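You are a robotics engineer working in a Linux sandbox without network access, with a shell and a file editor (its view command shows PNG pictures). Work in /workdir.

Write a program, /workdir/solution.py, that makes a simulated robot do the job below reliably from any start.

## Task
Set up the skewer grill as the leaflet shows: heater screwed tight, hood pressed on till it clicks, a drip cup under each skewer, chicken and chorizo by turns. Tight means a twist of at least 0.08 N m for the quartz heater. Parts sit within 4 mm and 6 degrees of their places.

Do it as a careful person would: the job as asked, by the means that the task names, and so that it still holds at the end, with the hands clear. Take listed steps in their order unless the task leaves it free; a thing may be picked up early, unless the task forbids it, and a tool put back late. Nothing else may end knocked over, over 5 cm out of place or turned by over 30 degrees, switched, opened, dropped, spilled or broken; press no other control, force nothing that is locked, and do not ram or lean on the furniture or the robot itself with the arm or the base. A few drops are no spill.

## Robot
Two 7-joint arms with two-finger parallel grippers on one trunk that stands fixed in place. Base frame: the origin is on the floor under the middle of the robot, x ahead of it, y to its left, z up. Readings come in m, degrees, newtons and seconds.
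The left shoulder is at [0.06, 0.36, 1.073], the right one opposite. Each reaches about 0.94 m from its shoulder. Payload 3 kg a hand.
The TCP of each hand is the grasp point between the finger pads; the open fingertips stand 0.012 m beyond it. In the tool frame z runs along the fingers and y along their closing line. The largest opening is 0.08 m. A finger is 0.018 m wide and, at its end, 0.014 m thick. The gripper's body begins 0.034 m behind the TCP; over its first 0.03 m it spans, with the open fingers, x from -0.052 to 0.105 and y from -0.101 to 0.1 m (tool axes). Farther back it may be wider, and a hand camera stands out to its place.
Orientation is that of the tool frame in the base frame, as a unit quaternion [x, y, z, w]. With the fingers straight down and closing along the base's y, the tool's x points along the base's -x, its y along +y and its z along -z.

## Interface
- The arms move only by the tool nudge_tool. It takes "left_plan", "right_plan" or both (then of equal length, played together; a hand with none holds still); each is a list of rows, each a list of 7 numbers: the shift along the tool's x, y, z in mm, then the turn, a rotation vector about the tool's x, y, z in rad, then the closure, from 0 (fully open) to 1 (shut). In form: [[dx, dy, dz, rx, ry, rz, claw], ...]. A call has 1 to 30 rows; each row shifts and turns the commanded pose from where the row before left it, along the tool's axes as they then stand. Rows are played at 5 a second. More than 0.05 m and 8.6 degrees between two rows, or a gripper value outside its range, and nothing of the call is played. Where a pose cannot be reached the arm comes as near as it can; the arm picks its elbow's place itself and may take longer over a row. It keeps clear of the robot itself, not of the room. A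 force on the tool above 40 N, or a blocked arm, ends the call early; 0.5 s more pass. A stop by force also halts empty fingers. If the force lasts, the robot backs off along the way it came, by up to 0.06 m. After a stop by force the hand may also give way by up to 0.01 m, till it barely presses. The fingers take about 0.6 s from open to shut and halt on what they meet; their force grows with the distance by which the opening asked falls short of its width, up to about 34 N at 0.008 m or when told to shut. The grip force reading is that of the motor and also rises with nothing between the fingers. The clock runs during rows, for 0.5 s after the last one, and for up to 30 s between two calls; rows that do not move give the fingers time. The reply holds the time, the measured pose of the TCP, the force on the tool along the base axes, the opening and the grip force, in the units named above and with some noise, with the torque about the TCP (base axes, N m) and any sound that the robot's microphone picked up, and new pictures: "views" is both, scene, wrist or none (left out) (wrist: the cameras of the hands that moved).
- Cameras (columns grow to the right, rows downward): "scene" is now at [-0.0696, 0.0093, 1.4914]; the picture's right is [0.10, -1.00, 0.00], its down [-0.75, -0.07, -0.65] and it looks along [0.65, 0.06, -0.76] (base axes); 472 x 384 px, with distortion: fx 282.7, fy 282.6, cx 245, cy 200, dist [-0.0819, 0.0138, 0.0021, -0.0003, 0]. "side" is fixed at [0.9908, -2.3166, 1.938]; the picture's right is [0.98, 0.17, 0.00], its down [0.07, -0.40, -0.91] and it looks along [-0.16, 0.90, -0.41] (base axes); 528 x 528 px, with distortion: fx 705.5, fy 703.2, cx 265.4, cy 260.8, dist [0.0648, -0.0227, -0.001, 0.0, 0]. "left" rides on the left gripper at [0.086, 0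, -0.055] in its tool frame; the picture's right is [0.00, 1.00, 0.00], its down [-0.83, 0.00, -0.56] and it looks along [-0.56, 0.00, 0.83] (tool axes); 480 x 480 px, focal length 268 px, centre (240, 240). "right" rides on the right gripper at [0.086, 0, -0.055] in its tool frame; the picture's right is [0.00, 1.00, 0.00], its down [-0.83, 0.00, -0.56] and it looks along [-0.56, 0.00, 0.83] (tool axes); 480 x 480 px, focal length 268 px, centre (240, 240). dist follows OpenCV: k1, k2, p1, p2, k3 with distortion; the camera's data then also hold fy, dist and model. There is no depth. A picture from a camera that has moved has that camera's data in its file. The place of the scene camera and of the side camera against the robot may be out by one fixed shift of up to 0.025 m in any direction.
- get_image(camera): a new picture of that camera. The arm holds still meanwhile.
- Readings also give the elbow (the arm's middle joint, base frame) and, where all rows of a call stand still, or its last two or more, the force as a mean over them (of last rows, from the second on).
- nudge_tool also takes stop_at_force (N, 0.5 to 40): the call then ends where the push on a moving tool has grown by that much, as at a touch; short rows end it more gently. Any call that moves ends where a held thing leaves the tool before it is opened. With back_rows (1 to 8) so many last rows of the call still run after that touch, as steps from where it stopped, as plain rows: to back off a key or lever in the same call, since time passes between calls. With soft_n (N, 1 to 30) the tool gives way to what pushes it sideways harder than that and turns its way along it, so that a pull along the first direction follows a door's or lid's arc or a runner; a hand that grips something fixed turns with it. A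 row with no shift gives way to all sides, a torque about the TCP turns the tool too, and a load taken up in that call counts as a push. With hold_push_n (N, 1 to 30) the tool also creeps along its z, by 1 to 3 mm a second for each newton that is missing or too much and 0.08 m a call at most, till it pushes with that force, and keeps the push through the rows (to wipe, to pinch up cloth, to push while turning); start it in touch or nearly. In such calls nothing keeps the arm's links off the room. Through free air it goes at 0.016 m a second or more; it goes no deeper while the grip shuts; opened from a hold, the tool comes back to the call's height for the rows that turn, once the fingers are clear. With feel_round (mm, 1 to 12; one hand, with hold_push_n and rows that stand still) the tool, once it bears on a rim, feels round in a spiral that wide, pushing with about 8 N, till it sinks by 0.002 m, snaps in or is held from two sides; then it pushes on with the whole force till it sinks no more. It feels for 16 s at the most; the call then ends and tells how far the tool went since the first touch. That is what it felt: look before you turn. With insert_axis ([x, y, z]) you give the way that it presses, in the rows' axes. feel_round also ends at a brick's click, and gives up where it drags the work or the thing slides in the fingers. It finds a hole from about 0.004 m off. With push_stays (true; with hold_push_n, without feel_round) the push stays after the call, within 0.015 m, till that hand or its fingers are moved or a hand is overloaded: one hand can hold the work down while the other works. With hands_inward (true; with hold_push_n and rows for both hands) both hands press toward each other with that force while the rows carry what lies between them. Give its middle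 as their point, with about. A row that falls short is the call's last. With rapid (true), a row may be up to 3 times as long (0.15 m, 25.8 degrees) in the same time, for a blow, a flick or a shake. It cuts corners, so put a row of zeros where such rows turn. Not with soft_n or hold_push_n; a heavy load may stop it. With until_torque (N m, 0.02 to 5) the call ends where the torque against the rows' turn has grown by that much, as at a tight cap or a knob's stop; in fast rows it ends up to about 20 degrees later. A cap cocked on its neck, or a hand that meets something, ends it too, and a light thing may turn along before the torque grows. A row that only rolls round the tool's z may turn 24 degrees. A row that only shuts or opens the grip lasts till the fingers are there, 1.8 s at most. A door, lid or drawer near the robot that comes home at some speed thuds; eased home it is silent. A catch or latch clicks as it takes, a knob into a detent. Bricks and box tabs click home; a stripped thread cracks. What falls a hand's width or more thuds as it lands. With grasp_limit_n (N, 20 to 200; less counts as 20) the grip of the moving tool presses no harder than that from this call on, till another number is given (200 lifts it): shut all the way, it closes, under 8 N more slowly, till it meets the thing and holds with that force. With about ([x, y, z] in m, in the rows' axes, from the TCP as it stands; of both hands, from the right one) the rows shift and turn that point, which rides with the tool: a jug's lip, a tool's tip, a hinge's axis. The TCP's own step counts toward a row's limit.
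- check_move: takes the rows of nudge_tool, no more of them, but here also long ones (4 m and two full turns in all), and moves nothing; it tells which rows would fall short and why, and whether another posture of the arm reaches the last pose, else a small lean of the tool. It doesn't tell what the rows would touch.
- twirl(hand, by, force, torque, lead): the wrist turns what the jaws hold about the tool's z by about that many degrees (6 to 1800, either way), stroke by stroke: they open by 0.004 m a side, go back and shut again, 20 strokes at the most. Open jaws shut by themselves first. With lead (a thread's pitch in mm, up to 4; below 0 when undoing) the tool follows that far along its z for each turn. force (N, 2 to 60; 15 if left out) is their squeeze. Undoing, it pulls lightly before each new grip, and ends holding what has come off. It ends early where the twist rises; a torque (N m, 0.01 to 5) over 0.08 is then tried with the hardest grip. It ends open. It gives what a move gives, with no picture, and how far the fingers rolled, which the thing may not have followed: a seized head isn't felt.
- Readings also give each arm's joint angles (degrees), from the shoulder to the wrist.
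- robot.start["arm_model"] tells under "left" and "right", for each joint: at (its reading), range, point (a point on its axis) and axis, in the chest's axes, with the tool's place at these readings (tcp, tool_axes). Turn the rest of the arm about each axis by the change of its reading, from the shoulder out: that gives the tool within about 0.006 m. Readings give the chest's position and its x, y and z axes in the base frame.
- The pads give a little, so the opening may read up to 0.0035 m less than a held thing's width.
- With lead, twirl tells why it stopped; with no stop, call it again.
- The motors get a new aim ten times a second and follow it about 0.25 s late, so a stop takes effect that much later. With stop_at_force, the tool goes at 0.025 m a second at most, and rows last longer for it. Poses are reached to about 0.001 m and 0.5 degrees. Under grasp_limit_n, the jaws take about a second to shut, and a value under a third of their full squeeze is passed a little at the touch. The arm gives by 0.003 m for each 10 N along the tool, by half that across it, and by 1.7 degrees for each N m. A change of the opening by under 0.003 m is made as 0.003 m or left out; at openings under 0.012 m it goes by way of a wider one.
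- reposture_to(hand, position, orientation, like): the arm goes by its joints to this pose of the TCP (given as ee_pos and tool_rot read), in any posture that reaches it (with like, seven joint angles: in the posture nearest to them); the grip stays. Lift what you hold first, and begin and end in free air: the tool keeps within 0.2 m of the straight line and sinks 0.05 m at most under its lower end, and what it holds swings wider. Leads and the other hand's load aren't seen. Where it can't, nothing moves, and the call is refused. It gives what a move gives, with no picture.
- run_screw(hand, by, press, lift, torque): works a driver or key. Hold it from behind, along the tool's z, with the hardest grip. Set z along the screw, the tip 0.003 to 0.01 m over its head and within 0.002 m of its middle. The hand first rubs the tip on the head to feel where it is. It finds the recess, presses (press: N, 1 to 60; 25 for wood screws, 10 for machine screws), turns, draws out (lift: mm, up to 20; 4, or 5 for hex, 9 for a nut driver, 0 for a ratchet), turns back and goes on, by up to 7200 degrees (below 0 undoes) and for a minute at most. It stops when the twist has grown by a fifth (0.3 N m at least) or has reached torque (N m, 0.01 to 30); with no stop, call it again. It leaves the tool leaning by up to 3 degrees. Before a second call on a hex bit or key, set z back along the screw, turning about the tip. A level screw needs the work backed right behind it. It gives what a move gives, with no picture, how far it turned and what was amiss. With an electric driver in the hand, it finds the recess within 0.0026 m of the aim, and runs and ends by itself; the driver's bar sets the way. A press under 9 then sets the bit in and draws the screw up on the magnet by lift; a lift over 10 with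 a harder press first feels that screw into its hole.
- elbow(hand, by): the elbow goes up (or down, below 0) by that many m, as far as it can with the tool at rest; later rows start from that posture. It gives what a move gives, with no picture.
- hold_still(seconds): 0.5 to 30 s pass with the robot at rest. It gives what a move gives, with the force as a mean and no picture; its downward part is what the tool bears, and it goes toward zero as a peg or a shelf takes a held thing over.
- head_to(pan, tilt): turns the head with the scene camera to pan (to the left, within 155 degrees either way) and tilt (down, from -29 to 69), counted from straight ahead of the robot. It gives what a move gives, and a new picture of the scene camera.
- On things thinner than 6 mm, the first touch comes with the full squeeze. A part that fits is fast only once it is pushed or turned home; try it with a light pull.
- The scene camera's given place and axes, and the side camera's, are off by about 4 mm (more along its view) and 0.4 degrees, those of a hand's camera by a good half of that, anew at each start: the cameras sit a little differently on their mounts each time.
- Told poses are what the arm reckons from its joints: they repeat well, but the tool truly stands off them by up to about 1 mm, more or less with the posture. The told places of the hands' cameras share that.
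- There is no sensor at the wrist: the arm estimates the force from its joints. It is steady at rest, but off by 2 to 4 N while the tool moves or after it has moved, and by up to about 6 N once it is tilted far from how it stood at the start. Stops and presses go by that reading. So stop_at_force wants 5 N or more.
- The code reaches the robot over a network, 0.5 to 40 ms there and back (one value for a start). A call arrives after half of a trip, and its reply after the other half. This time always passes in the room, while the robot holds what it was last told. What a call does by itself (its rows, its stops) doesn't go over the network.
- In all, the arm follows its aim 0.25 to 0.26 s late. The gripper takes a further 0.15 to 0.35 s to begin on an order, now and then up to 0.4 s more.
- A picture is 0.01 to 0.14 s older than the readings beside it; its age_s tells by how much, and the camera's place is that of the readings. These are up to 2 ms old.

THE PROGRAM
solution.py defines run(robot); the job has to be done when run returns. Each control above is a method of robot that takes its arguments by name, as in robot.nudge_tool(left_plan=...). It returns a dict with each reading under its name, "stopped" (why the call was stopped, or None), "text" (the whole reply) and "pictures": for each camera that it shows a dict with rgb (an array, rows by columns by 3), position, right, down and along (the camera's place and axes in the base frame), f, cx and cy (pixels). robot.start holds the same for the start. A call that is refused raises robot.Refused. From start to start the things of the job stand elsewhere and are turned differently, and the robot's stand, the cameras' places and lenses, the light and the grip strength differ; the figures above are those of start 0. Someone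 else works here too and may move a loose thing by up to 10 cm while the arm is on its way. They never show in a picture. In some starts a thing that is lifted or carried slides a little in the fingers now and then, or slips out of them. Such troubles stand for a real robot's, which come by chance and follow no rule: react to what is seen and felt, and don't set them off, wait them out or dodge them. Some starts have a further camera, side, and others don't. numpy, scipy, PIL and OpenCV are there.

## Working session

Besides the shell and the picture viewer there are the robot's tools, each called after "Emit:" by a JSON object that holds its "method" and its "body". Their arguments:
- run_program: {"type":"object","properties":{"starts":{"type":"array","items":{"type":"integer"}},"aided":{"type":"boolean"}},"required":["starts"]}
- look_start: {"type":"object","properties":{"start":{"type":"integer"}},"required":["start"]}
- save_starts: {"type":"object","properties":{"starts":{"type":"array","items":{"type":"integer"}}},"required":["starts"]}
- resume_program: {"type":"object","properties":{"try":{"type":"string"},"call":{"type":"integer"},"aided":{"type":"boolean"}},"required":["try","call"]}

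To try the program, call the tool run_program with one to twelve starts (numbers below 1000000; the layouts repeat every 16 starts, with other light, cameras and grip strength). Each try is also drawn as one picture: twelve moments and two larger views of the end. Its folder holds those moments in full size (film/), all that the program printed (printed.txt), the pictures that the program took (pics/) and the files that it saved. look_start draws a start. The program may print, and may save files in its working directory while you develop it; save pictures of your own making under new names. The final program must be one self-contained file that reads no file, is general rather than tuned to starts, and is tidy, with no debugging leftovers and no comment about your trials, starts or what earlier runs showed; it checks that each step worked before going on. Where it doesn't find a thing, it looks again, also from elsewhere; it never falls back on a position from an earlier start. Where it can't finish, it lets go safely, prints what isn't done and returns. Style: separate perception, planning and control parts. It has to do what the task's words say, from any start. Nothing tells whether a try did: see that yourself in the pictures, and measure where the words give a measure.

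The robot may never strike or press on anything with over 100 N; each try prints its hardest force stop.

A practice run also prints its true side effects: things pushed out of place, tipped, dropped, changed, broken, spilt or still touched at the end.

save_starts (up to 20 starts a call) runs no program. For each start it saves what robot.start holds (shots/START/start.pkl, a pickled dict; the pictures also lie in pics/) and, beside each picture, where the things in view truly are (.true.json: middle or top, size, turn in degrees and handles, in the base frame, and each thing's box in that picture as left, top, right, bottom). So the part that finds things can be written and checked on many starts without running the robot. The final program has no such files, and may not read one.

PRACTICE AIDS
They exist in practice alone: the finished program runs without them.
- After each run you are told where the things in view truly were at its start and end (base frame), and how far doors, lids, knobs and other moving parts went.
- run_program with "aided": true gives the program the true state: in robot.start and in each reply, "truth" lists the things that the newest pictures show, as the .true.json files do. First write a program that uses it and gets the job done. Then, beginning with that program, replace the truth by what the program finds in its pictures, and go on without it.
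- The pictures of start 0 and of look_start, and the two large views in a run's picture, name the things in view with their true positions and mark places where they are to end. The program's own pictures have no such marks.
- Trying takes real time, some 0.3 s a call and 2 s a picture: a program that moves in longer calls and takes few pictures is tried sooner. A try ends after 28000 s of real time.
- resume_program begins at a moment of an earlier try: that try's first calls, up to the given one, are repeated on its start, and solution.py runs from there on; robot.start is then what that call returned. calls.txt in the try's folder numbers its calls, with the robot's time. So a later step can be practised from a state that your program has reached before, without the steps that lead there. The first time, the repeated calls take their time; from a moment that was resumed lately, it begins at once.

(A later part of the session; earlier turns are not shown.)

Emit:
{"method": "run_program", "body": {"starts": [0,7,1,2], "aided": true}}

```text
start 0: the program ran to its end; ended at 1063 s after 507 calls; force stops 0; side effects: none; picture: runs/013_start0/film.png
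truly, at the start (base frame, m): red grill base middle [0.712, -0.048, 0.779], turned -83.0 degrees; slotted heater guard middle [0.951, 0.162, 0.81], turned -89.0 degrees; drip cup middle [0.655, 0.143, 0.748], turned -70.0 degrees; chicken skewer middle [0.755, -0.251, 0.84], turned 148.0 degrees; drip cup middle [0.7, 0.23, 0.748], turned -76.0 degrees; chorizo skewer middle [0.824, -0.251, 0.84], turned -59.0 degrees; drip cup middle [0.586, 0.228, 0.748], turned -112.0 degrees; chicken skewer middle [0.754, -0.322, 0.84], turned 27.0 degrees; drip cup middle [0.798, 0.141, 0.748], turned -105.0 degrees; chorizo skewer middle [0.826, -0.319, 0.84], turned -163.0 degrees; drip cup middle [0.82, 0.231, 0.748], turned -89.0 degrees; chicken skewer middle [0.755, -0.39, 0.84], turned -23.0 degrees; drip cup middle [0.685, 0.309, 0.748], turned -84.0 degrees; chorizo skewer middle [0.823, -0.389, 0.84], turned -103.0 degrees; quartz heater middle [0.914, 0.103, 0.804], turned -94.0 degrees; guard hood middle [0.882, 0.36, 0.76], turned -51.0 degrees
truly, at the end (base frame, m): red grill base middle [0.712, -0.048, 0.779], turned -83.0 degrees; slotted heater guard middle [0.712, -0.047, 0.854], turned -105.0 degrees; drip cup middle [0.772, -0.001, 0.792], turned -133.0 degrees; chicken skewer middle [0.718, -0.123, 0.874], turned 153.0 degrees; drip cup middle [0.72, -0.124, 0.792], turned -43.0 degrees; chorizo skewer middle [0.781, -0.079, 0.874], turned -48.0 degrees; drip cup middle [0.781, -0.077, 0.792], turned -52.0 degrees; chicken skewer middle [0.64, -0.018, 0.874], turned 51.0 degrees; drip cup middle [0.642, -0.018, 0.792], turned -69.0 degrees; chorizo skewer middle [0.65, -0.093, 0.874], turned -158.0 degrees; drip cup middle [0.652, -0.093, 0.792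], turned -47.0 degrees; chicken skewer middle [0.773, 0.0, 0.874], turned -16.0 degrees; drip cup middle [0.702, 0.028, 0.792], turned -143.0 degrees; chorizo skewer middle [0.704, 0.024, 0.874], turned -42.0 degrees; quartz heater middle [0.712, -0.048, 0.848], turned 62.0 degrees; guard hood middle [0.712, -0.047, 0.936], turned -80.0 degrees

start 7: the program ran to its end; ended at 1027 s after 487 calls; force stops 0; side effects: none; picture: runs/013_start7/film.png
truly, at the start (base frame, m): red grill base middle [0.717, -0.061, 0.779], turned -111.0 degrees; slotted heater guard middle [0.968, 0.203, 0.81], turned -93.0 degrees; drip cup middle [0.716, 0.141, 0.748], turned -68.0 degrees; chicken skewer middle [0.755, -0.251, 0.84], turned 148.0 degrees; drip cup middle [0.706, 0.225, 0.748], turned -99.0 degrees; chorizo skewer middle [0.824, -0.251, 0.84], turned -59.0 degrees; drip cup middle [0.684, 0.348, 0.748], turned -55.0 degrees; chicken skewer middle [0.754, -0.322, 0.84], turned 27.0 degrees; drip cup middle [0.797, 0.143, 0.748], turned -90.0 degrees; chorizo skewer middle [0.826, -0.319, 0.84], turned -163.0 degrees; drip cup middle [0.813, 0.22, 0.748], turned -78.0 degrees; chicken skewer middle [0.755, -0.39, 0.84], turned -23.0 degrees; drip cup middle [0.777, 0.357, 0.748], turned -93.0 degrees; chorizo skewer middle [0.823, -0.389, 0.84], turned -103.0 degrees; quartz heater middle [0.877, 0.149, 0.804], turned -112.0 degrees; guard hood middle [0.912, 0.347, 0.76], turned -70.0 degrees
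truly, at the end (base frame, m): red grill base middle [0.683, -0.066, 0.779], turned -111.0 degrees; slotted heater guard middle [0.683, -0.065, 0.854], turned -111.0 degrees; drip cup middle [0.732, -0.125, 0.792], turned 24.0 degrees; chicken skewer middle [0.655, -0.137, 0.874], turned 153.0 degrees; drip cup middle [0.656, -0.137, 0.792], turned -75.0 degrees; chorizo skewer middle [0.731, -0.127, 0.874], turned -5.0 degrees; drip cup middle [0.757, -0.054, 0.792], turned 53.0 degrees; chicken skewer middle [0.635, -0.005, 0.874], turned 51.0 degrees; drip cup middle [0.635, -0.007, 0.792], turned -98.0 degrees; chorizo skewer middle [0.611, -0.077, 0.874], turned -140.0 degrees; drip cup middle [0.609, -0.077, 0.792], turned -43.0 degrees; chicken skewer middle [0.76, -0.052, 0.874], turned 1.0 degrees; drip cup middle [0.71, 0.004, 0.792], turned 166.0 degrees; chorizo skewer middle [0.71, 0.004, 0.874], turned -79.0 degrees; quartz heater middle [0.683, -0.066, 0.848], turned 51.0 degrees; guard hood middle [0.683, -0.065, 0.936], turned -99.0 degrees

start 1: the program ran to its end; ended at 402 s after 177 calls; force stops 0; side effects: none; picture: runs/013_start1/film.png
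truly, at the start (base frame, m): red grill base middle [0.672, -0.056, 0.779], turned -100.0 degrees; slotted heater guard middle [0.893, 0.204, 0.81], turned -93.0 degrees; drip cup middle [0.654, 0.142, 0.748], turned -58.0 degrees; chicken skewer middle [0.755, -0.251, 0.84], turned 148.0 degrees; drip cup middle [0.682, 0.229, 0.748], turned -90.0 degrees; chorizo skewer middle [0.824, -0.251, 0.84], turned -59.0 degrees; drip cup middle [0.632, 0.328, 0.748], turned -93.0 degrees; chicken skewer middle [0.754, -0.322, 0.84], turned 27.0 degrees; drip cup middle [0.742, 0.128, 0.748], turned -67.0 degrees; chorizo skewer middle [0.826, -0.319, 0.84], turned -163.0 degrees; drip cup middle [0.752, 0.226, 0.748], turned -84.0 degrees; chicken skewer middle [0.755, -0.39, 0.84], turned -23.0 degrees; drip cup middle [0.817, 0.352, 0.748], turned -125.0 degrees; chorizo skewer middle [0.823, -0.389, 0.84], turned -103.0 degrees; quartz heater middle [0.907, 0.072, 0.804], turned -73.0 degrees; guard hood middle [0.911, 0.341, 0.76], turned -109.0 degrees
truly, at the end (base frame, m): red grill base middle [0.672, -0.056, 0.779], turned -100.0 degrees; slotted heater guard middle [0.893, 0.204, 0.81], turned -93.0 degrees; drip cup middle [0.654, 0.142, 0.748], turned -58.0 degrees; chicken skewer middle [0.755, -0.251, 0.84], turned 148.0 degrees; drip cup middle [0.682, 0.229, 0.748], turned -90.0 degrees; chorizo skewer middle [0.824, -0.251, 0.84], turned -59.0 degrees; drip cup middle [0.632, 0.328, 0.748], turned -93.0 degrees; chicken skewer middle [0.754, -0.322, 0.84], turned 27.0 degrees; drip cup middle [0.742, 0.128, 0.748], turned -67.0 degrees; chorizo skewer middle [0.826, -0.319, 0.84], turned -163.0 degrees; drip cup middle [0.752, 0.226, 0.748],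 turned -84.0 degrees; chicken skewer middle [0.755, -0.39, 0.84], turned -23.0 degrees; drip cup middle [0.817, 0.352, 0.748], turned -125.0 degrees; chorizo skewer middle [0.823, -0.389, 0.84], turned -103.0 degrees; quartz heater middle [0.907, 0.072, 0.804], turned -73.0 degrees; guard hood middle [0.911, 0.341, 0.76], turned -109.0 degrees

start 2: the program ran to its end; ended at 1138 s after 544 calls; force stops 0; side effects: none; picture: runs/013_start2/film.png
truly, at the start (base frame, m): red grill base middle [0.734, -0.049, 0.779], turned -77.0 degrees; slotted heater guard middle [0.884, 0.232, 0.81], turned -87.0 degrees; drip cup middle [0.664, 0.139, 0.748], turned -87.0 degrees; chicken skewer middle [0.755, -0.25, 0.84], turned 148.0 degrees; drip cup middle [0.624, 0.225, 0.748], turned -94.0 degrees; chorizo skewer middle [0.824, -0.251, 0.84], turned -59.0 degrees; drip cup middle [0.623, 0.326, 0.748], turned -105.0 degrees; chicken skewer middle [0.754, -0.321, 0.84], turned 27.0 degrees; drip cup middle [0.76, 0.15, 0.748], turned -93.0 degrees; chorizo skewer middle [0.826, -0.319, 0.84], turned -163.0 degrees; drip cup middle [0.797, 0.23, 0.748], turned -84.0 degrees; chicken skewer middle [0.755, -0.39, 0.84], turned -23.0 degrees; drip cup middle [0.719, 0.361, 0.748], turned -108.0 degrees; chorizo skewer middle [0.823, -0.389, 0.84], turned -103.0 degrees; quartz heater middle [0.861, 0.141, 0.804], turned -78.0 degrees; guard hood middle [0.875, 0.325, 0.76], turned -70.0 degrees
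truly, at the end (base frame, m): red grill base middle [0.734, -0.048, 0.779], turned -77.0 degrees; slotted heater guard middle [0.734, -0.049, 0.854], turned -110.0 degrees; drip cup middle [0.789, 0.004, 0.792], turned -154.0 degrees; chicken skewer middle [0.751, -0.122, 0.874], turned 159.0 degrees; drip cup middle [0.806, -0.07, 0.792], turned -45.0 degrees; chorizo skewer middle [0.806, -0.07, 0.874], turned -42.0 degrees; drip cup middle [0.751, -0.122, 0.792], turned -81.0 degrees; chicken skewer middle [0.664, -0.026, 0.874], turned 51.0 degrees; drip cup middle [0.661, -0.026, 0.792], turned -69.0 degrees; chorizo skewer middle [0.675, -0.102, 0.874], turned -50.0 degrees; drip cup middle [0.679, -0.1, 0.792], turned -60.0 degrees; chicken skewer middle [0.792, 0.003, 0.874], turned -17.0 degrees; drip cup middle [0.716, 0.026, 0.792], turned -173.0 degrees; chorizo skewer middle [0.715, 0.028, 0.874], turned -103.0 degrees; quartz heater middle [0.734, -0.048, 0.848], turned 67.0 degrees; guard hood middle [0.734, -0.049, 0.936], turned -95.0 degrees
```

```bash
cd /workdir; cat runs/013_start1/log.txt | cut -c1-220 | head -70; cat runs/013_start0/log.txt | cut -c1-200
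```

```text
[2 p0 c2]     left {'like': [0, 10, 0, 115, 0, 55, 0]} elbow [0.0239, 0.3529, 1.3971] [0.128, 0.358, 1.3919] [1.2, -2.6, 0.4, 124.0, 2.3, 49.0, -9.7] None 
[5 p0 c4]     right {'like': [0, 10, 0, 115, 0, 55, 0]} elbow [0.1462, -0.345, 1.388] [0.128, -0.358, 1.3921] [1.6, -2.6, 0.1, 124.1, 2.0, 48.6, -9.6] None 
[23 p6 c16]      find base 1/1 leans 1 16s 0.92 0.92 0.91
[23 p6 c16]      find chicken 3/3 leans 1 1s 1.02 0.95 0.94 0.36 0.36
[23 p6 c16]      find chorizo 2/3 leans 1 0s 1.14 1.04 0.83 0.30 0.23
[23 p6 c16]      find guard 1/1 leans 1 1s 0.85 0.85 0.85
[23 p6 c16]      find heater 1/1 leans 1 2s 0.70 0.28 0.24
[23 p6 c16]      find cup 6/6 leans 1 3s 0.86 0.86 0.85 0.81 0.78 0.77 0.69 0.69
[23 p6 c16]      find hood 1/1 leans 1 0s 1.04 1.00 0.23
[23 p6 c16]      find chorizo 0/1 leans 3 0s 0.02 0.00 0.00
[23 p6 c16]   stock False 8s table 0.7390 posts 46 bare 237 base [671.4 -55.3 739. ] yaw 19 err [-0.6  0.7 -1. ] tilt 0 missing [('chorizo', 1)]
[74 p12 c29]      find chorizo 1/1 leans 1 0s 0.98
[74 p12 c29]   stock True 6s table 0.7390 posts 46 bare 276 base [671.3 -55.5 739.3] yaw 20 err [-0.7  0.5 -0.7] tilt 0 missing []
[74 p12 c29]    NEW chorizo [ 823.9 -388.4  839.4] lean 2 az 164  err [ 0.9  0.6 -0.6] tilt 1
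[99 p14 c36]     left {'by': 0.1} elbow [0.338, 0.3701, 1.243] [0.297, 0.2902, 1.287] [9.3, 35.3, 21.5, 94.7, -4.5, 47.5, -60.4] None 
[102 p16 c39]      find_base base v4 0.65 moved [-0.5  1.8  3.1] lean 0.0 err [-1.2  2.3  2.3] tilt 0
[122 p18 c46]     right {'by': 0.1} elbow [0.3179, -0.4549, 1.2492] [0.2779, -0.337, 1.315] [-2.6, 28.3, 23.6, 106.0, -2.2, 44.6, -70.2] None 
[149 p26 c62]   stock True 3s table 0.7396 posts 43 bare 236 base [671.6 -56.3 739.1] yaw -100 err [-0.4 -0.3 -0.9] tilt 0 missing []
[149 p26 c62] TRANSFER heater left cost 2.1 from [908.7  72.  802.3] lean 0 to [671.6 -56.3 857.1] lean 0 hold 0 tilt 40 short 0.0 az 324>324 early 0.0
[167 p28 c68]      reach heater v1 UNSEEN 0.36  err [ 0.2 -0.3 -0.3] tilt 0
Setback in putting on the heater: the heater is not between the fingers
[194 p34 c83]   stock True 3s table 0.7396 posts 45 bare 233 base [671.7 -56.2 739. ] yaw -100 err [-0.3 -0.2 -1. ] tilt 0 missing []
[194 p34 c83] TRANSFER heater left cost 2.2 from [908.9  72.1 802.2] lean 0 to [671.7 -56.2 857. ] lean 0 hold 0 tilt 40 short 0.0 az 324>324 early 0.0
[211 p36 c89]      reach heater v1 UNSEEN 0.44  err [ 0.2 -0.2 -0.6] tilt 0
Setback in putting on the heater: the heater is not between the fingers
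[238 p42 c104]   stock True 2s table 0.7396 posts 43 bare 233 base [671.6 -56.3 739.2] yaw -100 err [-0.4 -0.3 -0.8] tilt 0 missing []
[238 p42 c104] TRANSFER heater left cost 2.2 from [908.9  72.1 802.2] lean 0 to [671.6 -56.3 857.2] lean 0 hold 0 tilt 40 short 0.0 az 324>324 early 0.0
[256 p44 c110]      reach heater v1 UNSEEN 0.46  err [ 0.4 -0.3 -0.5] tilt 0
Setback in putting on the heater: the heater is not between the fingers
[276 p47 c120]     left {'like': [0, 10, 0, 115, 0, 55, 0]} elbow [0.1289, 0.399, 1.3897] [0.1281, 0.359, 1.3921] [8.4, -2.7, -6.5, 124.3, 1.1, 48.4, -9.0] None 
[285 p50 c126]   stock True 2s table 0.7396 posts 43 bare 233 base [671.6 -56.3 739.2] yaw -100 err [-0.4 -0.3 -0.8] tilt 0 missing []
[285 p50 c126] TRANSFER heater left cost 2.2 from [908.7  72.1 802.3] lean 0 to [671.6 -56.3 857.2] lean 0 hold 0 tilt 40 short 0.0 az 324>324 early 0.0
[302 p52 c132]      reach heater v1 UNSEEN 0.41  err [ 0.1 -0.3 -0.5] tilt 0
Setback in putting on the heater: the heater is not between the fingers
[329 p58 c147]   stock True 3s table 0.7396 posts 47 bare 235 base [671.5 -56.1 739.1] yaw -100 err [-0.5 -0.1 -0.9] tilt 0 missing []
[329 p58 c147] TRANSFER heater left cost 2.2 from [908.7  72.1 802.3] lean 0 to [671.5 -56.1 857.1] lean 0 hold 0 tilt 40 short 0.0 az 324>324 early 0.0
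[347 p60 c153]      reach heater v1 UNSEEN 0.33  err [ 0.3 -0.4 -0.3] tilt 0
Setback in putting on the heater: the heater is not between the fingers
[374 p66 c168]   stock True 4s table 0.7396 posts 44 bare 233 base [671.6 -56.2 739.2] yaw -100 err [-0.4 -0.2 -0.8] tilt 0 missing []
[374 p66 c168] TRANSFER heater left cost 2.2 from [908.8  72.  802.2] lean 0 to [671.6 -56.2 857.2] lean 0 hold 0 tilt 40 short 0.0 az 324>324 early 0.0
[392 p68 c174]      reach heater v1 UNSEEN 0.48  err [ 0.2 -0.4 -0.4] tilt 0
Setback in putting on the heater: the heater is not between the fingers
Not done: putting on the heater, screwing the heater tight, putting on the guard, putting on the hood, pressing the hood on, putting on the cup on spindle 2, putting on the cup on spindle 3, putting on the cup on spindle
[402 p68 c177] END cpu 67 {'left': array([-1. ,  0.3,  4.3]), 'right': array([-1.9,  0.6, -1.3])}
[3 p0 c2]     left {'like': [0, 10, 0, 115, 0, 55, 0]} elbow [0.1692, 0.3377, 1.3798] [0.1281, 0.3581, 1.3932] [1.6, -2.7, 0.1, 124.2, 1.9, 48.6, -9.5] None 
[7 p0 c4]     right {'like': [0, 10, 0, 115, 0, 55, 0]} elbow [0.0271, -0.3319, 1.3972] [0.1259, -0.3572, 1.3932] [-3.2, -2.9, 4.7, 124.5, 2.2, 48.3, -9.5] None 
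[26 p6 c16]      find base 1/1 leans 1 17s 0.86 0.86 0.86
[26 p6 c16]      find chicken 3/3 leans 1 1s 0.88 0.87 0.85 0.34 0.26
[26 p6 c16]      find chorizo 2/3 leans 1 0s 1.03 0.81 0.24 0.18 0.12
[26 p6 c16]      find guard 1/1 leans 1 1s 0.96 0.96 0.95
[26 p6 c16]      find heater 1/1 leans 1 2s 0.84 0.33 0.23
[26 p6 c16]      find cup 6/6 leans 1 3s 0.92 0.88 0.87 0.85 0.80 0.77 0.72 0.69
[26 p6 c16]      find hood 1/1 leans 1 0s 1.09 0.16 0.14
[26 p6 c16]      find chorizo 0/1 leans 3 1s 0.02 0.00 0.00
[26 p6 c16]   stock False 8s table 0.7416 posts 36 bare 223 base [711.1 -46.6 741.6] yaw 37 err [-0.9  1.4  1.6] tilt 0 missing [('chorizo', 1)]
[78 p12 c29]      find chorizo 1/1 leans 1 0s 0.92
[78 p12 c29]   stock True 6s table 0.7416 posts 42 bare 248 base [711.1 -46.6 741.5] yaw 37 err [-0.9  1.4  1.5] tilt 0 missing []
[78 p12 c29]    NEW chorizo [ 822.1 -389.5  840.7] lean 2 az 166  err [-0.9 -0.5  0.7] tilt 1
[102 p14 c36]     left {'by': 0.1} elbow [0.3498, 0.3539, 1.2241] [0.3219, 0.2979, 1.258] [5.7, 42.0, 25.4, 84.5, -9.7, 52.6, -59.8] None 
[125 p18 c46]     right {'by': 0.1} elbow [0.3341, -0.4231, 1.24] [0.292, -0.299, 1.2941] [12.3, 32.8, 7.0, 95.4, 7.7, 48.9, -76.7] None 
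[153 p26 c62]   stock True 3s table 0.7400 posts 39 bare 222 base [711.3 -48.  740.4] yaw -83 err [-0.7  0.   0.4] tilt 0 missing []
[153 p26 c62] TRANSFER heater left cost 1.0 from [914.9 101.4 803.9] lean 0 to [711.3 -48.  858.4] lean 0 hold 0 tilt 55 short 0.0 az 354>330 early 0.0
[182 p30 c75]      deliver heater v2 0.96 0.96 0.36 moved [ 0.1 -0.1  0.3] lean 0.7 err [ 0.8 -0.5  1.2] tilt 0
[189 p30 c79]     stop stopped in row 16 (left hand): the force on the to  [712.1 -48.  911.1] [4.3, -2.6, -2.2]
[189 p32 c81]      deliver heater v2 0.90 0.90 0.42 moved [0.2 0.4 0.1] lean 0.5 err [ 0.4 -0.   0.9] tilt 0
[193 p34 c85]      carry_out heater v2 0.95 moved [ 0.4 -0.6  0.2] lean 0.1 err [ 0.4 -0.1  0.4] tilt 0
[198 p34 c86]     ELBOW left [0.2252, 0.5291, 1.299]
[199 p34 c87]     left {'by': 0.1} elbow [0.2252, 0.5291, 1.299] [0.1829, 0.4039, 1.3719] [-56.7, 14.5, 71.5, 119.7, -1.0, 47.8, -57.9] None 
[202 p34 c89]     left {'like': [0, 10, 0, 115, 0, 55, 0]} elbow [0.1829, 0.4039, 1.3719] [0.1788, 0.383, 1.3759] [-47.8, 10.6, 61.7, 119.4, 5.0, 48.0, -62.1] None 
[286 p36 c98]     right {'by': 1100} elbow [0.2871, -0.2119, 1.2562] [0.315, -0.265, 1.253] [17.0, 42.1, 11.3, 82.3, -9.4, 56.8, -40.5] the twist at the wrist rose to the torque asked for 906.0
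[289 p38 c102] TRANSFER guard left cost 2.8 from [952.5 160.8 808.9] lean 0 to [711.3 -48.4 854.2] lean 0 hold 0 tilt 50 short 0.0 az 348>330 early 0.0
[305 p40 c109]      reach guard v1 1.25 moved [-2.5  0.4 -0.6] lean 0.2 err [ 0.3  0.3 -0.3] tilt 0
[321 p42 c118]      deliver guard v2 1.24 1.24 1.24 moved [  0.2  -0.1 -15.9] lean 0.7 err [-0.1 -0.5  0.4] tilt 1
[328 p44 c122]      deliver guard v2 1.03 1.03 0.70 moved [ 0.1  0.1 -0. ] lean 0.2 err [0.2 0.  0.3] tilt 0
[334 p44 c126]     stop stopped in row 11 (left hand): the force on the to  [711.3 -49.3 928.5] [1.9, -1.0, 0.4]
[334 p46 c128]      deliver guard v2 1.09 1.10 0.85 moved [ 0.2 -0.1 -0.2] lean 0.4 err [0.5 0.2 0.4] tilt 0
[338 p48 c132]      carry_out guard v2 1.04 moved [ 0.  -1.1 -0.6] lean 0.4 err [ 0.6 -0.6 -0.6] tilt 0
[338 p48 c132] TRANSFER hood left cost 0.0 from [880.5 359.  760.7] lean 0 to [711.6 -47.5 938. ] lean 0 hold 0 tilt 20 short 0.0 az 0>330 early 0.0
[364 p52 c144]      deliver hood v2 0.91 0.92 0.38 moved [ 0.8 -0.5 -0.6] lean 0.5 err [ 0.5 -0.3  0.1] tilt 1
[371 p54 c150]      deliver hood v2 0.95 0.39 0.39 moved [-0.4  0.4  0.5] lean 0.3 err [-0.3 -0.5  0.4] tilt 0
[376 p54 c151]     stop None snap [712.2 -48.1 949.8] [-1.1, 3.2, 25.0]
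[380 p56 c155]      carry_out hood v2 1.05 moved [ 0.6  0.6 -2.2] lean 0.2 err [ 0.  -0.2  0.2] tilt 0
[380 p56 c155] TRANSFER cup on spindle 2 right cost 3.3 from [585.5 227.9 748.3] lean 0 to [781.2 -77.9 792.4] lean 0 hold 0 tilt 20 short 0.0 az 48>108 early 0.016
[426 p60 c172]      deliver cup v2 0.94 0.94 0.22 moved [-0.2  0.3 -0.5] lean 0.1 err [ 0.1  0.1 -0.1] tilt 1
[432 p62 c176]      deliver cup v2 0.97 0.97 0.22 moved [-0.4  0.  -0. ] lean 0.4 err [-0.3 -0.8  0. ] tilt 0
[436 p64 c180]      carry_out cup v2 0.88 moved [-0.5  0.5  0.2] lean 0.1 err [-0.3 -0.5  0.2] tilt 0
[436 p64 c180] TRANSFER cup on spindle 3 left cost 3.5 from [654.4 142.2 749. ] lean 0 to [772.7  -2.5 791.9] lean 0 hold 0 tilt 20 short 0.0 az 336>264 early 0.016
[466 p66 c191]    call setback the cup left the fingers [654.9 143.2 772.7]
[467 p66 c191]     stop stopped in row 2 (left hand): the held thing left   [654.9 143.2 772.7] [1.4, -1.1, -0.8]
Setback in putting on the cup on spindle 3: the cup left the fingers
[492 p72 c205]      take_stock cup v6 UNSEEN 0.11  err [-8.5 73.9  0.1] tilt 0
[492 p72 c205]      take_stock cup v6 UNSEEN 0.08  err [-60.8 -46.9   0.1] tilt 0
[492 p72 c205]      take_stock cup v6 UNSEEN 0.13  err [-78.3 104.1   0.1] tilt 0
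[492 p72 c205]      take_stock cup v6 UNSEEN 0.11  err [-130.5  -16.7    0.1] tilt 0
[492 p72 c205]      take_stock cup v6 UNSEEN 0.11  err [-139.3   58.7    0.1] tilt 0
[492 p72 c205]      find cup 1/1 leans 1 3s 0.89 0.68 0.37
[492 p72 c205]   stock True 5s table 0.7400 posts 39 bare 277 base [711.5 -48.4 740.1] yaw -83 err [-0.5 -0.4  0.1] tilt 0 missing []
[492 p72 c205]    NEW cup [658.6 146.4 748.3] lean 0 az 130  err [-0.4 -0.6  0.3] tilt 0
[492 p72 c205] TRANSFER cup on spindle 3 left cost 3.5 from [658.6 146.4 748.3] lean 0 to [772.5  -3.1 792.1] lean 0 hold 0 tilt 20 short 0.0 az 336>264 early 0.016
[536 p76 c220]      deliver cup v2 0.87 0.86 0.24 moved [0.6 1.1 1.1] lean 3.0 err [ 0.2 -0.6 -0. ] tilt 3
[544 p78 c226]      deliver cup v2 0.85 0.85 0.20 moved [0.1 0.1 0.1] lean 0.4 err [ 0.6 -1.2  0.1] tilt 1
[547 p80 c230]      carry_out cup v2 0.77 moved [-0.   0.7 -0.2] lean 0.2 err [ 0.4 -0.6 -0.2] tilt 0
[547 p80 c230] TRANSFER cup on spindle 1 right cost 7.0 from [700.2 229.8 748.4] lean 0 to [ 720.3 -123.2  792. ] lean 0 hold 0 tilt 30 short 0.0 az 42>84 early 0.0
[569 p81 c236]      reach cup v1 UNSEEN 0.00  err [ 0.2 -0.2  0.4] tilt 0
Setback in putting on the cup on spindle 1: the cup is not where it was
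[596 p87 c250]      take_stock cup v6 UNSEEN 0.12  err [-60.8 -46.7   0.1] tilt 0
[596 p87 c250]      take_stock cup v6 UNSEEN 0.15  err [-69.5  28.3   0.1] tilt 0
[596 p87 c250]      take_stock cup v6 UNSEEN 0.09  err [-130.6  -16.6    0.1] tilt 0
[596 p87 c250]      take_stock cup v6 UNSEEN 0.12  err [-130.4  -17.1    0.1] tilt 0
[596 p87 c250]      find cup 1/1 leans 1 4s 0.87 0.71 0.37
[596 p87 c250]   stock True 6s table 0.7400 posts 40 bare 288 base [711.4 -48.2 740.1] yaw -83 err [-0.6 -0.2  0.1] tilt 0 missing []
[596 p87 c250]    NEW cup [631.5 235.3 748.2] lean 0 az 40  err [-0.5  0.3  0.2] tilt 0
[596 p87 c250] TRANSFER cup on spindle 1 right cost 1.8 from [631.5 235.3 748.2] lean 0 to [ 720.2 -123.7  792.1] lean 0 hold 0 tilt 25 short 0.0 az 48>84 early 0.0
[645 p89 c266]     right {'by': 0.1} elbow [0.3392, -0.432, 1.2261] [0.3199, -0.3441, 1.2688] [-3.4, 39.3, 22.6, 99.1, 16.0, 36.3, -82.6] None 
[645 p91 c268]      <genexpr> base v1 0.70 moved [-0.8 -0.1 -0. ] lean 0.0 err [-1.4 -0.2  0. ] tilt 0
[645 p91 c268]      deliver cup v2 0.85 0.86 0.23 moved [-0.1  0.2  0.1] lean 1.5 err [-0.   0.5  0.1] tilt 1
[654 p91 c272]     stop stopped in row 27 (right hand): the force on the t  [ 720.2 -124.7  800.5] [0.7, -1.5, 0.3]
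[654 p93 c274]      <genexpr> base v1 0.70 moved [-1.   0.4 -0.1] lean 0.0 err [-1.6  0.9 -0.2] tilt 0
[654 p93 c274]      deliver cup v2 0.81 0.81 0.00 moved [-0.2 -0.8  0.5] lean 0.2 err [-0.  -1.1  0.2] tilt 0
[657 p95 c278]      <genexpr> base v1 0.69 moved [-1.2 -0.5  0.1] lean 0.0 err [-1.7  0.2 -0. ] tilt 0
[657 p95 c278]      carry_out cup v2 0.90 moved [-0.8 -0.8  0.2] lean 0.1 err [-0.6 -0.2 -0.1] tilt 0
[657 p95 c278] TRANSFER cup on spindle 4 left cost 1.5 from [685.6 309.1 747.2] lean 1 to [702.9  27.7 791.7] lean 0 hold 0 tilt 25 short 0.0 az 354>294 early 0.0
[692 p99 c293]      deliver cup v2 0.83 0.83 0.18 moved [-0.2 -0.2  0. ] lean 0.3 err [-0.  -0.9  0.1] tilt 0
[700 p99 c297]     stop stopped in row 26 (left hand): the force on the to  [702.5  28.  801.6] [2.0, -0.9, 0.5]
[700 p101 c299]      deliver cup v2 0.76 0.76 0.00 moved [0.7 0.5 0.3] lean 0.6 err [1.  0.2 0.2] tilt 0
[704 p103 c303]      carry_out cup v2 0.95 moved [ 0.2  0.2 -0.1] lean 0.2 err [ 0.8 -0.4 -0.3] tilt 0
[704 p103 c303] TRANSFER cup on spindle 6 left cost 1.9 from [820.  230.8 746.7] lean 0 to [650.3 -93.4 791.8] lean 0 hold 0 tilt 20 short 0.0 az 348>30 early 0.0
[734 p105 c316]     left {'by': 0.1} elbow [0.195, 0.092, 1.2021] [0.25, 0.1502, 1.2361] [52.1, 45.8, -14.7, 84.1, -12.3, 45.3, 80.2] None 
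[734 p107 c318]      deliver cup v2 0.91 0.92 0.26 moved [-0.7 -0.4  0.5] lean 0.4 err [-0.4 -0.1  0. ] tilt 0
[743 p107 c322]     stop stopped in row 26 (left hand): the force on the to  [651.6 -92.5 801.2] [1.7, 0.3, 0.6]
[743 p109 c324]      <genexpr> base v1 0.72 moved [ 0.3 -0.3  0.3] lean 0.0 err [-0.  -0.   0.1] tilt 0
[743 p109 c324]      deliver cup v2 0.81 0.81 0.00 moved [ 0.4 -0.  -0.1] lean 0.1 err [0.7 0.3 0.2] tilt 0
[747 p111 c328]      carry_out cup v2 0.89 moved [0.8 0.5 0.4] lean 0.1 err [-0.5  0.2  0.2] tilt 0
[747 p111 c328] TRANSFER cup on spindle 5 left cost 1.6 from [798.  141.1 747.1] lean 0 to [642.  -17.8 791.8] lean 0 hold 0 tilt 20 short 0.0 az 300>336 early 0.0
[775 p115 c338]      deliver cup v2 0.81 0.82 0.20 moved [-1.   0.3  0.1] lean 0.4 err [-0.9  0.2  0.6] tilt 1
[784 p115 c342]     stop stopped in row 25 (left hand): the force on the to  [643.1 -17.9 803.3] [0.6, -0.2, -1.4]
[784 p117 c344]      <genexpr> base v1 0.71 moved [ 0.2 -0.3  0.3] lean 0.0 err [-0.2 -0.2  0.1] tilt 0
[784 p117 c344]      deliver cup v2 0.83 0.82 0.00 moved [-0.  -0.1 -0. ] lean 3.2 err [-0.6  0.2  0.3] tilt 3
[787 p119 c348]      carry_out cup v2 0.83 moved [0.6 0.2 0.2] lean 0.1 err [0.5 0.1 0.2] tilt 0
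[787 p119 c348] TRANSFER chicken on spindle 3 right cost 0.1 from [ 752.6 -390.5  841.4] lean 1 to [772.7  -2.8 874.1] lean 0 hold 0 tilt 15 short 0.0 az 6>12 early 0.0
[820 p123 c364]      deliver chicken v2 1.23 0.26 0.55 moved [ 1.5  0.7 -0.7] lean 1.1 err [0.  1.  0.1] tilt 1
[830 p125 c370]      deliver chicken v2 1.27 1.27 0.60 moved [-1.8 -0.6  0.1] lean 1.6 err [-1.4  0.4  0.2] tilt 0
[833 p127 c374]      carry_out chicken v2 1.28 moved [-0.4  2.4 -0.4] lean 2.3 err [-0.7 -0.4 -0.3] tilt 1
[833 p127 c374] TRANSFER chicken on spindle 5 right cost 0.0 from [ 751.8 -323.3  841. ] lean 1 to [641.9 -18.  874.1] lean 0 hold 0 tilt 15 short 0.0 az 6>30 early 0.0
[857 p131 c387]      deliver chicken v2 1.18 1.17 0.48 moved [ 0.4  0.8 -0.4] lean 0.3 err [-0.2  0.2 -0.1] tilt 0
[867 p131 c391]     stop stopped in row 26 (right hand): the force on the t  [639.3 -18.6 945.3] [0.4, -0.6, 0.5]
[867 p133 c393]      deliver chicken v2 1.29 1.29 0.32 moved [ 0.4  0.4 -0.1] lean 0.7 err [-1.1 -0.   0.1] tilt 1
[870 p135 c397]      carry_out chicken v2 1.38 moved [-1.6 -0.6 -0.1] lean 0.3 err [-1.4 -0.1  0. ] tilt 1
[870 p135 c397] TRANSFER chicken on spindle 1 right cost 0.0 from [ 755.1 -251.3  841. ] lean 2 to [ 719.  -123.7  874.2] lean 0 hold 0 tilt 15 short 0.0 az 12>18 early 0.0
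[888 p139 c408]      deliver chicken v2 1.35 0.19 0.55 moved [-2.2 -0.   0.2] lean 1.8 err [-1.1  0.8  0.5] tilt 1
[898 p139 c412]     stop stopped in row 26 (right hand): the force on the t  [ 720.6 -122.5  944.8] [0.7, -2.4, -0.3]
[898 p141 c414]      deliver chicken v2 1.35 0.67 0.50 moved [ 0.3 -0.1  0.1] lean 0.5 err [ 1.   0.5 -0.1] tilt 1
[902 p143 c418]      carry_out chicken v2 1.28 moved [-2.1  1.1 -0.3] lean 2.3 err [-0.2  1.1 -0.4] tilt 3
[902 p143 c418] TRANSFER chorizo on spindle 4 right cost 0.1 from [ 822.7 -391.   840.4] lean 3 to [703.   28.1 873.8] lean 0 hold 0 tilt 15 short 0.0 az 0>60 early 0.0
[930 p147 c429]      deliver chorizo v2 1.01 1.01 0.53 moved [ 0.2  0.6 -0.4] lean 0.2 err [-0.3  1.2  0.4] tilt 0
[937 p147 c431]     stop stopped in row 26 (right hand): the force on the t  [703.2  27.6 945.4] [-0.5, -1.3, 0.4]
[937 p149 c433]      deliver chorizo v2 1.14 1.13 0.56 moved [-0.2 -0.5  0.4] lean 0.2 err [-0.3  0.9  0.1] tilt 0
[941 p151 c437]      carry_out chorizo v2 1.06 moved [ 0.1 -3.3  0.3] lean 2.7 err [0.1 0.7 0.1] tilt 3
[941 p151 c437] TRANSFER chorizo on spindle 2 right cost 0.1 from [ 823.5 -252.1  841.4] lean 3 to [781.1 -77.9 873.8] lean 0 hold 0 tilt 15 short 0.0 az 0>12 early 0.0
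[961 p155 c448]      deliver chorizo v2 1.06 1.05 0.63 moved [-0.3  0.5  0.8] lean 0.8 err [0.2 0.4 1.1] tilt 1
[970 p155 c452]     stop stopped in row 26 (right hand): the force on the t  [782.4 -78.1 944.9] [-1.5, -1.1, 0.7]
[970 p157 c454]      deliver chorizo v2 1.20 1.19 0.60 moved [ 0.4 -0.2 -0.7] lean 0.3 err [0.6 0.6 0.1] tilt 0
[974 p159 c458]      carry_out chorizo v2 1.06 moved [ 0.7 -1.4 -0.2] lean 1.4 err [ 0.8 -0.3 -0.4] tilt 1
[974 p159 c458] TRANSFER chorizo on spindle 6 right cost 0.0 from [ 827.1 -320.8  839.9] lean 2 to [650.3 -92.6 873.8] lean 0 hold 0 tilt 15 short 0.0 az 6>24 early 0.0
[988 p161 c469]    call setback the chorizo left the fingers [ 750.4 -284.3  933.8]
[992 p161 c469]     stop stopped in row 6 (right hand): the held thing left  [ 750.4 -284.3  933.8] [-0.5, -0.2, -0.7]
Setback in putting on the chorizo on spindle 6: the chorizo left the fingers
[1016 p167 c483]      take_stock chorizo v6 UNSEEN 0.00  err [ -53.2 -118.3    0.5] tilt 3
[1016 p167 c483]      find chorizo 1/1 leans 1 0s 0.93 0.18
[1016 p167 c483]   stock True 1s table 0.7400 posts 41 bare 366 base [711.3 -48.3 740.5] yaw -83 err [-0.7 -0.3  0.5] tilt 0 missing []
[1016 p167 c483] TRANSFER chorizo on spindle 6 right cost 0.0 from [ 822.  -320.6  840.2] lean 4 to [650.8 -94.3 874.5] lean 0 hold 0 tilt 15 short 0.0 az 0>24 early 0.0
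[1043 p171 c495]      deliver chorizo v2 1.03 0.56 0.53 moved [ 0.6  0.8 -0.6] lean 0.3 err [0.5 0.4 0.1] tilt 0
[1052 p171 c499]     stop stopped in row 25 (right hand): the force on the t  [649.4 -93.7 945.1] [-0.3, -0.8, 0.8]
[1052 p173 c501]      deliver chorizo v2 1.10 1.10 0.57 moved [ 0.6 -0.2 -0.1] lean 0.1 err [ 0.8  0.2 -0.2] tilt 0
[1056 p175 c505]      carry_out chorizo v2 0.99 moved [ 0.6  0.4 -0.3] lean 0.5 err [ 1.2 -0.4 -0.2] tilt 0
The grill is set up.
[1063 p175 c507] END cpu 181 {'left': array([0.5, 0.6, 1.3]), 'right': array([0.5, 0.1, 1.3])}
```

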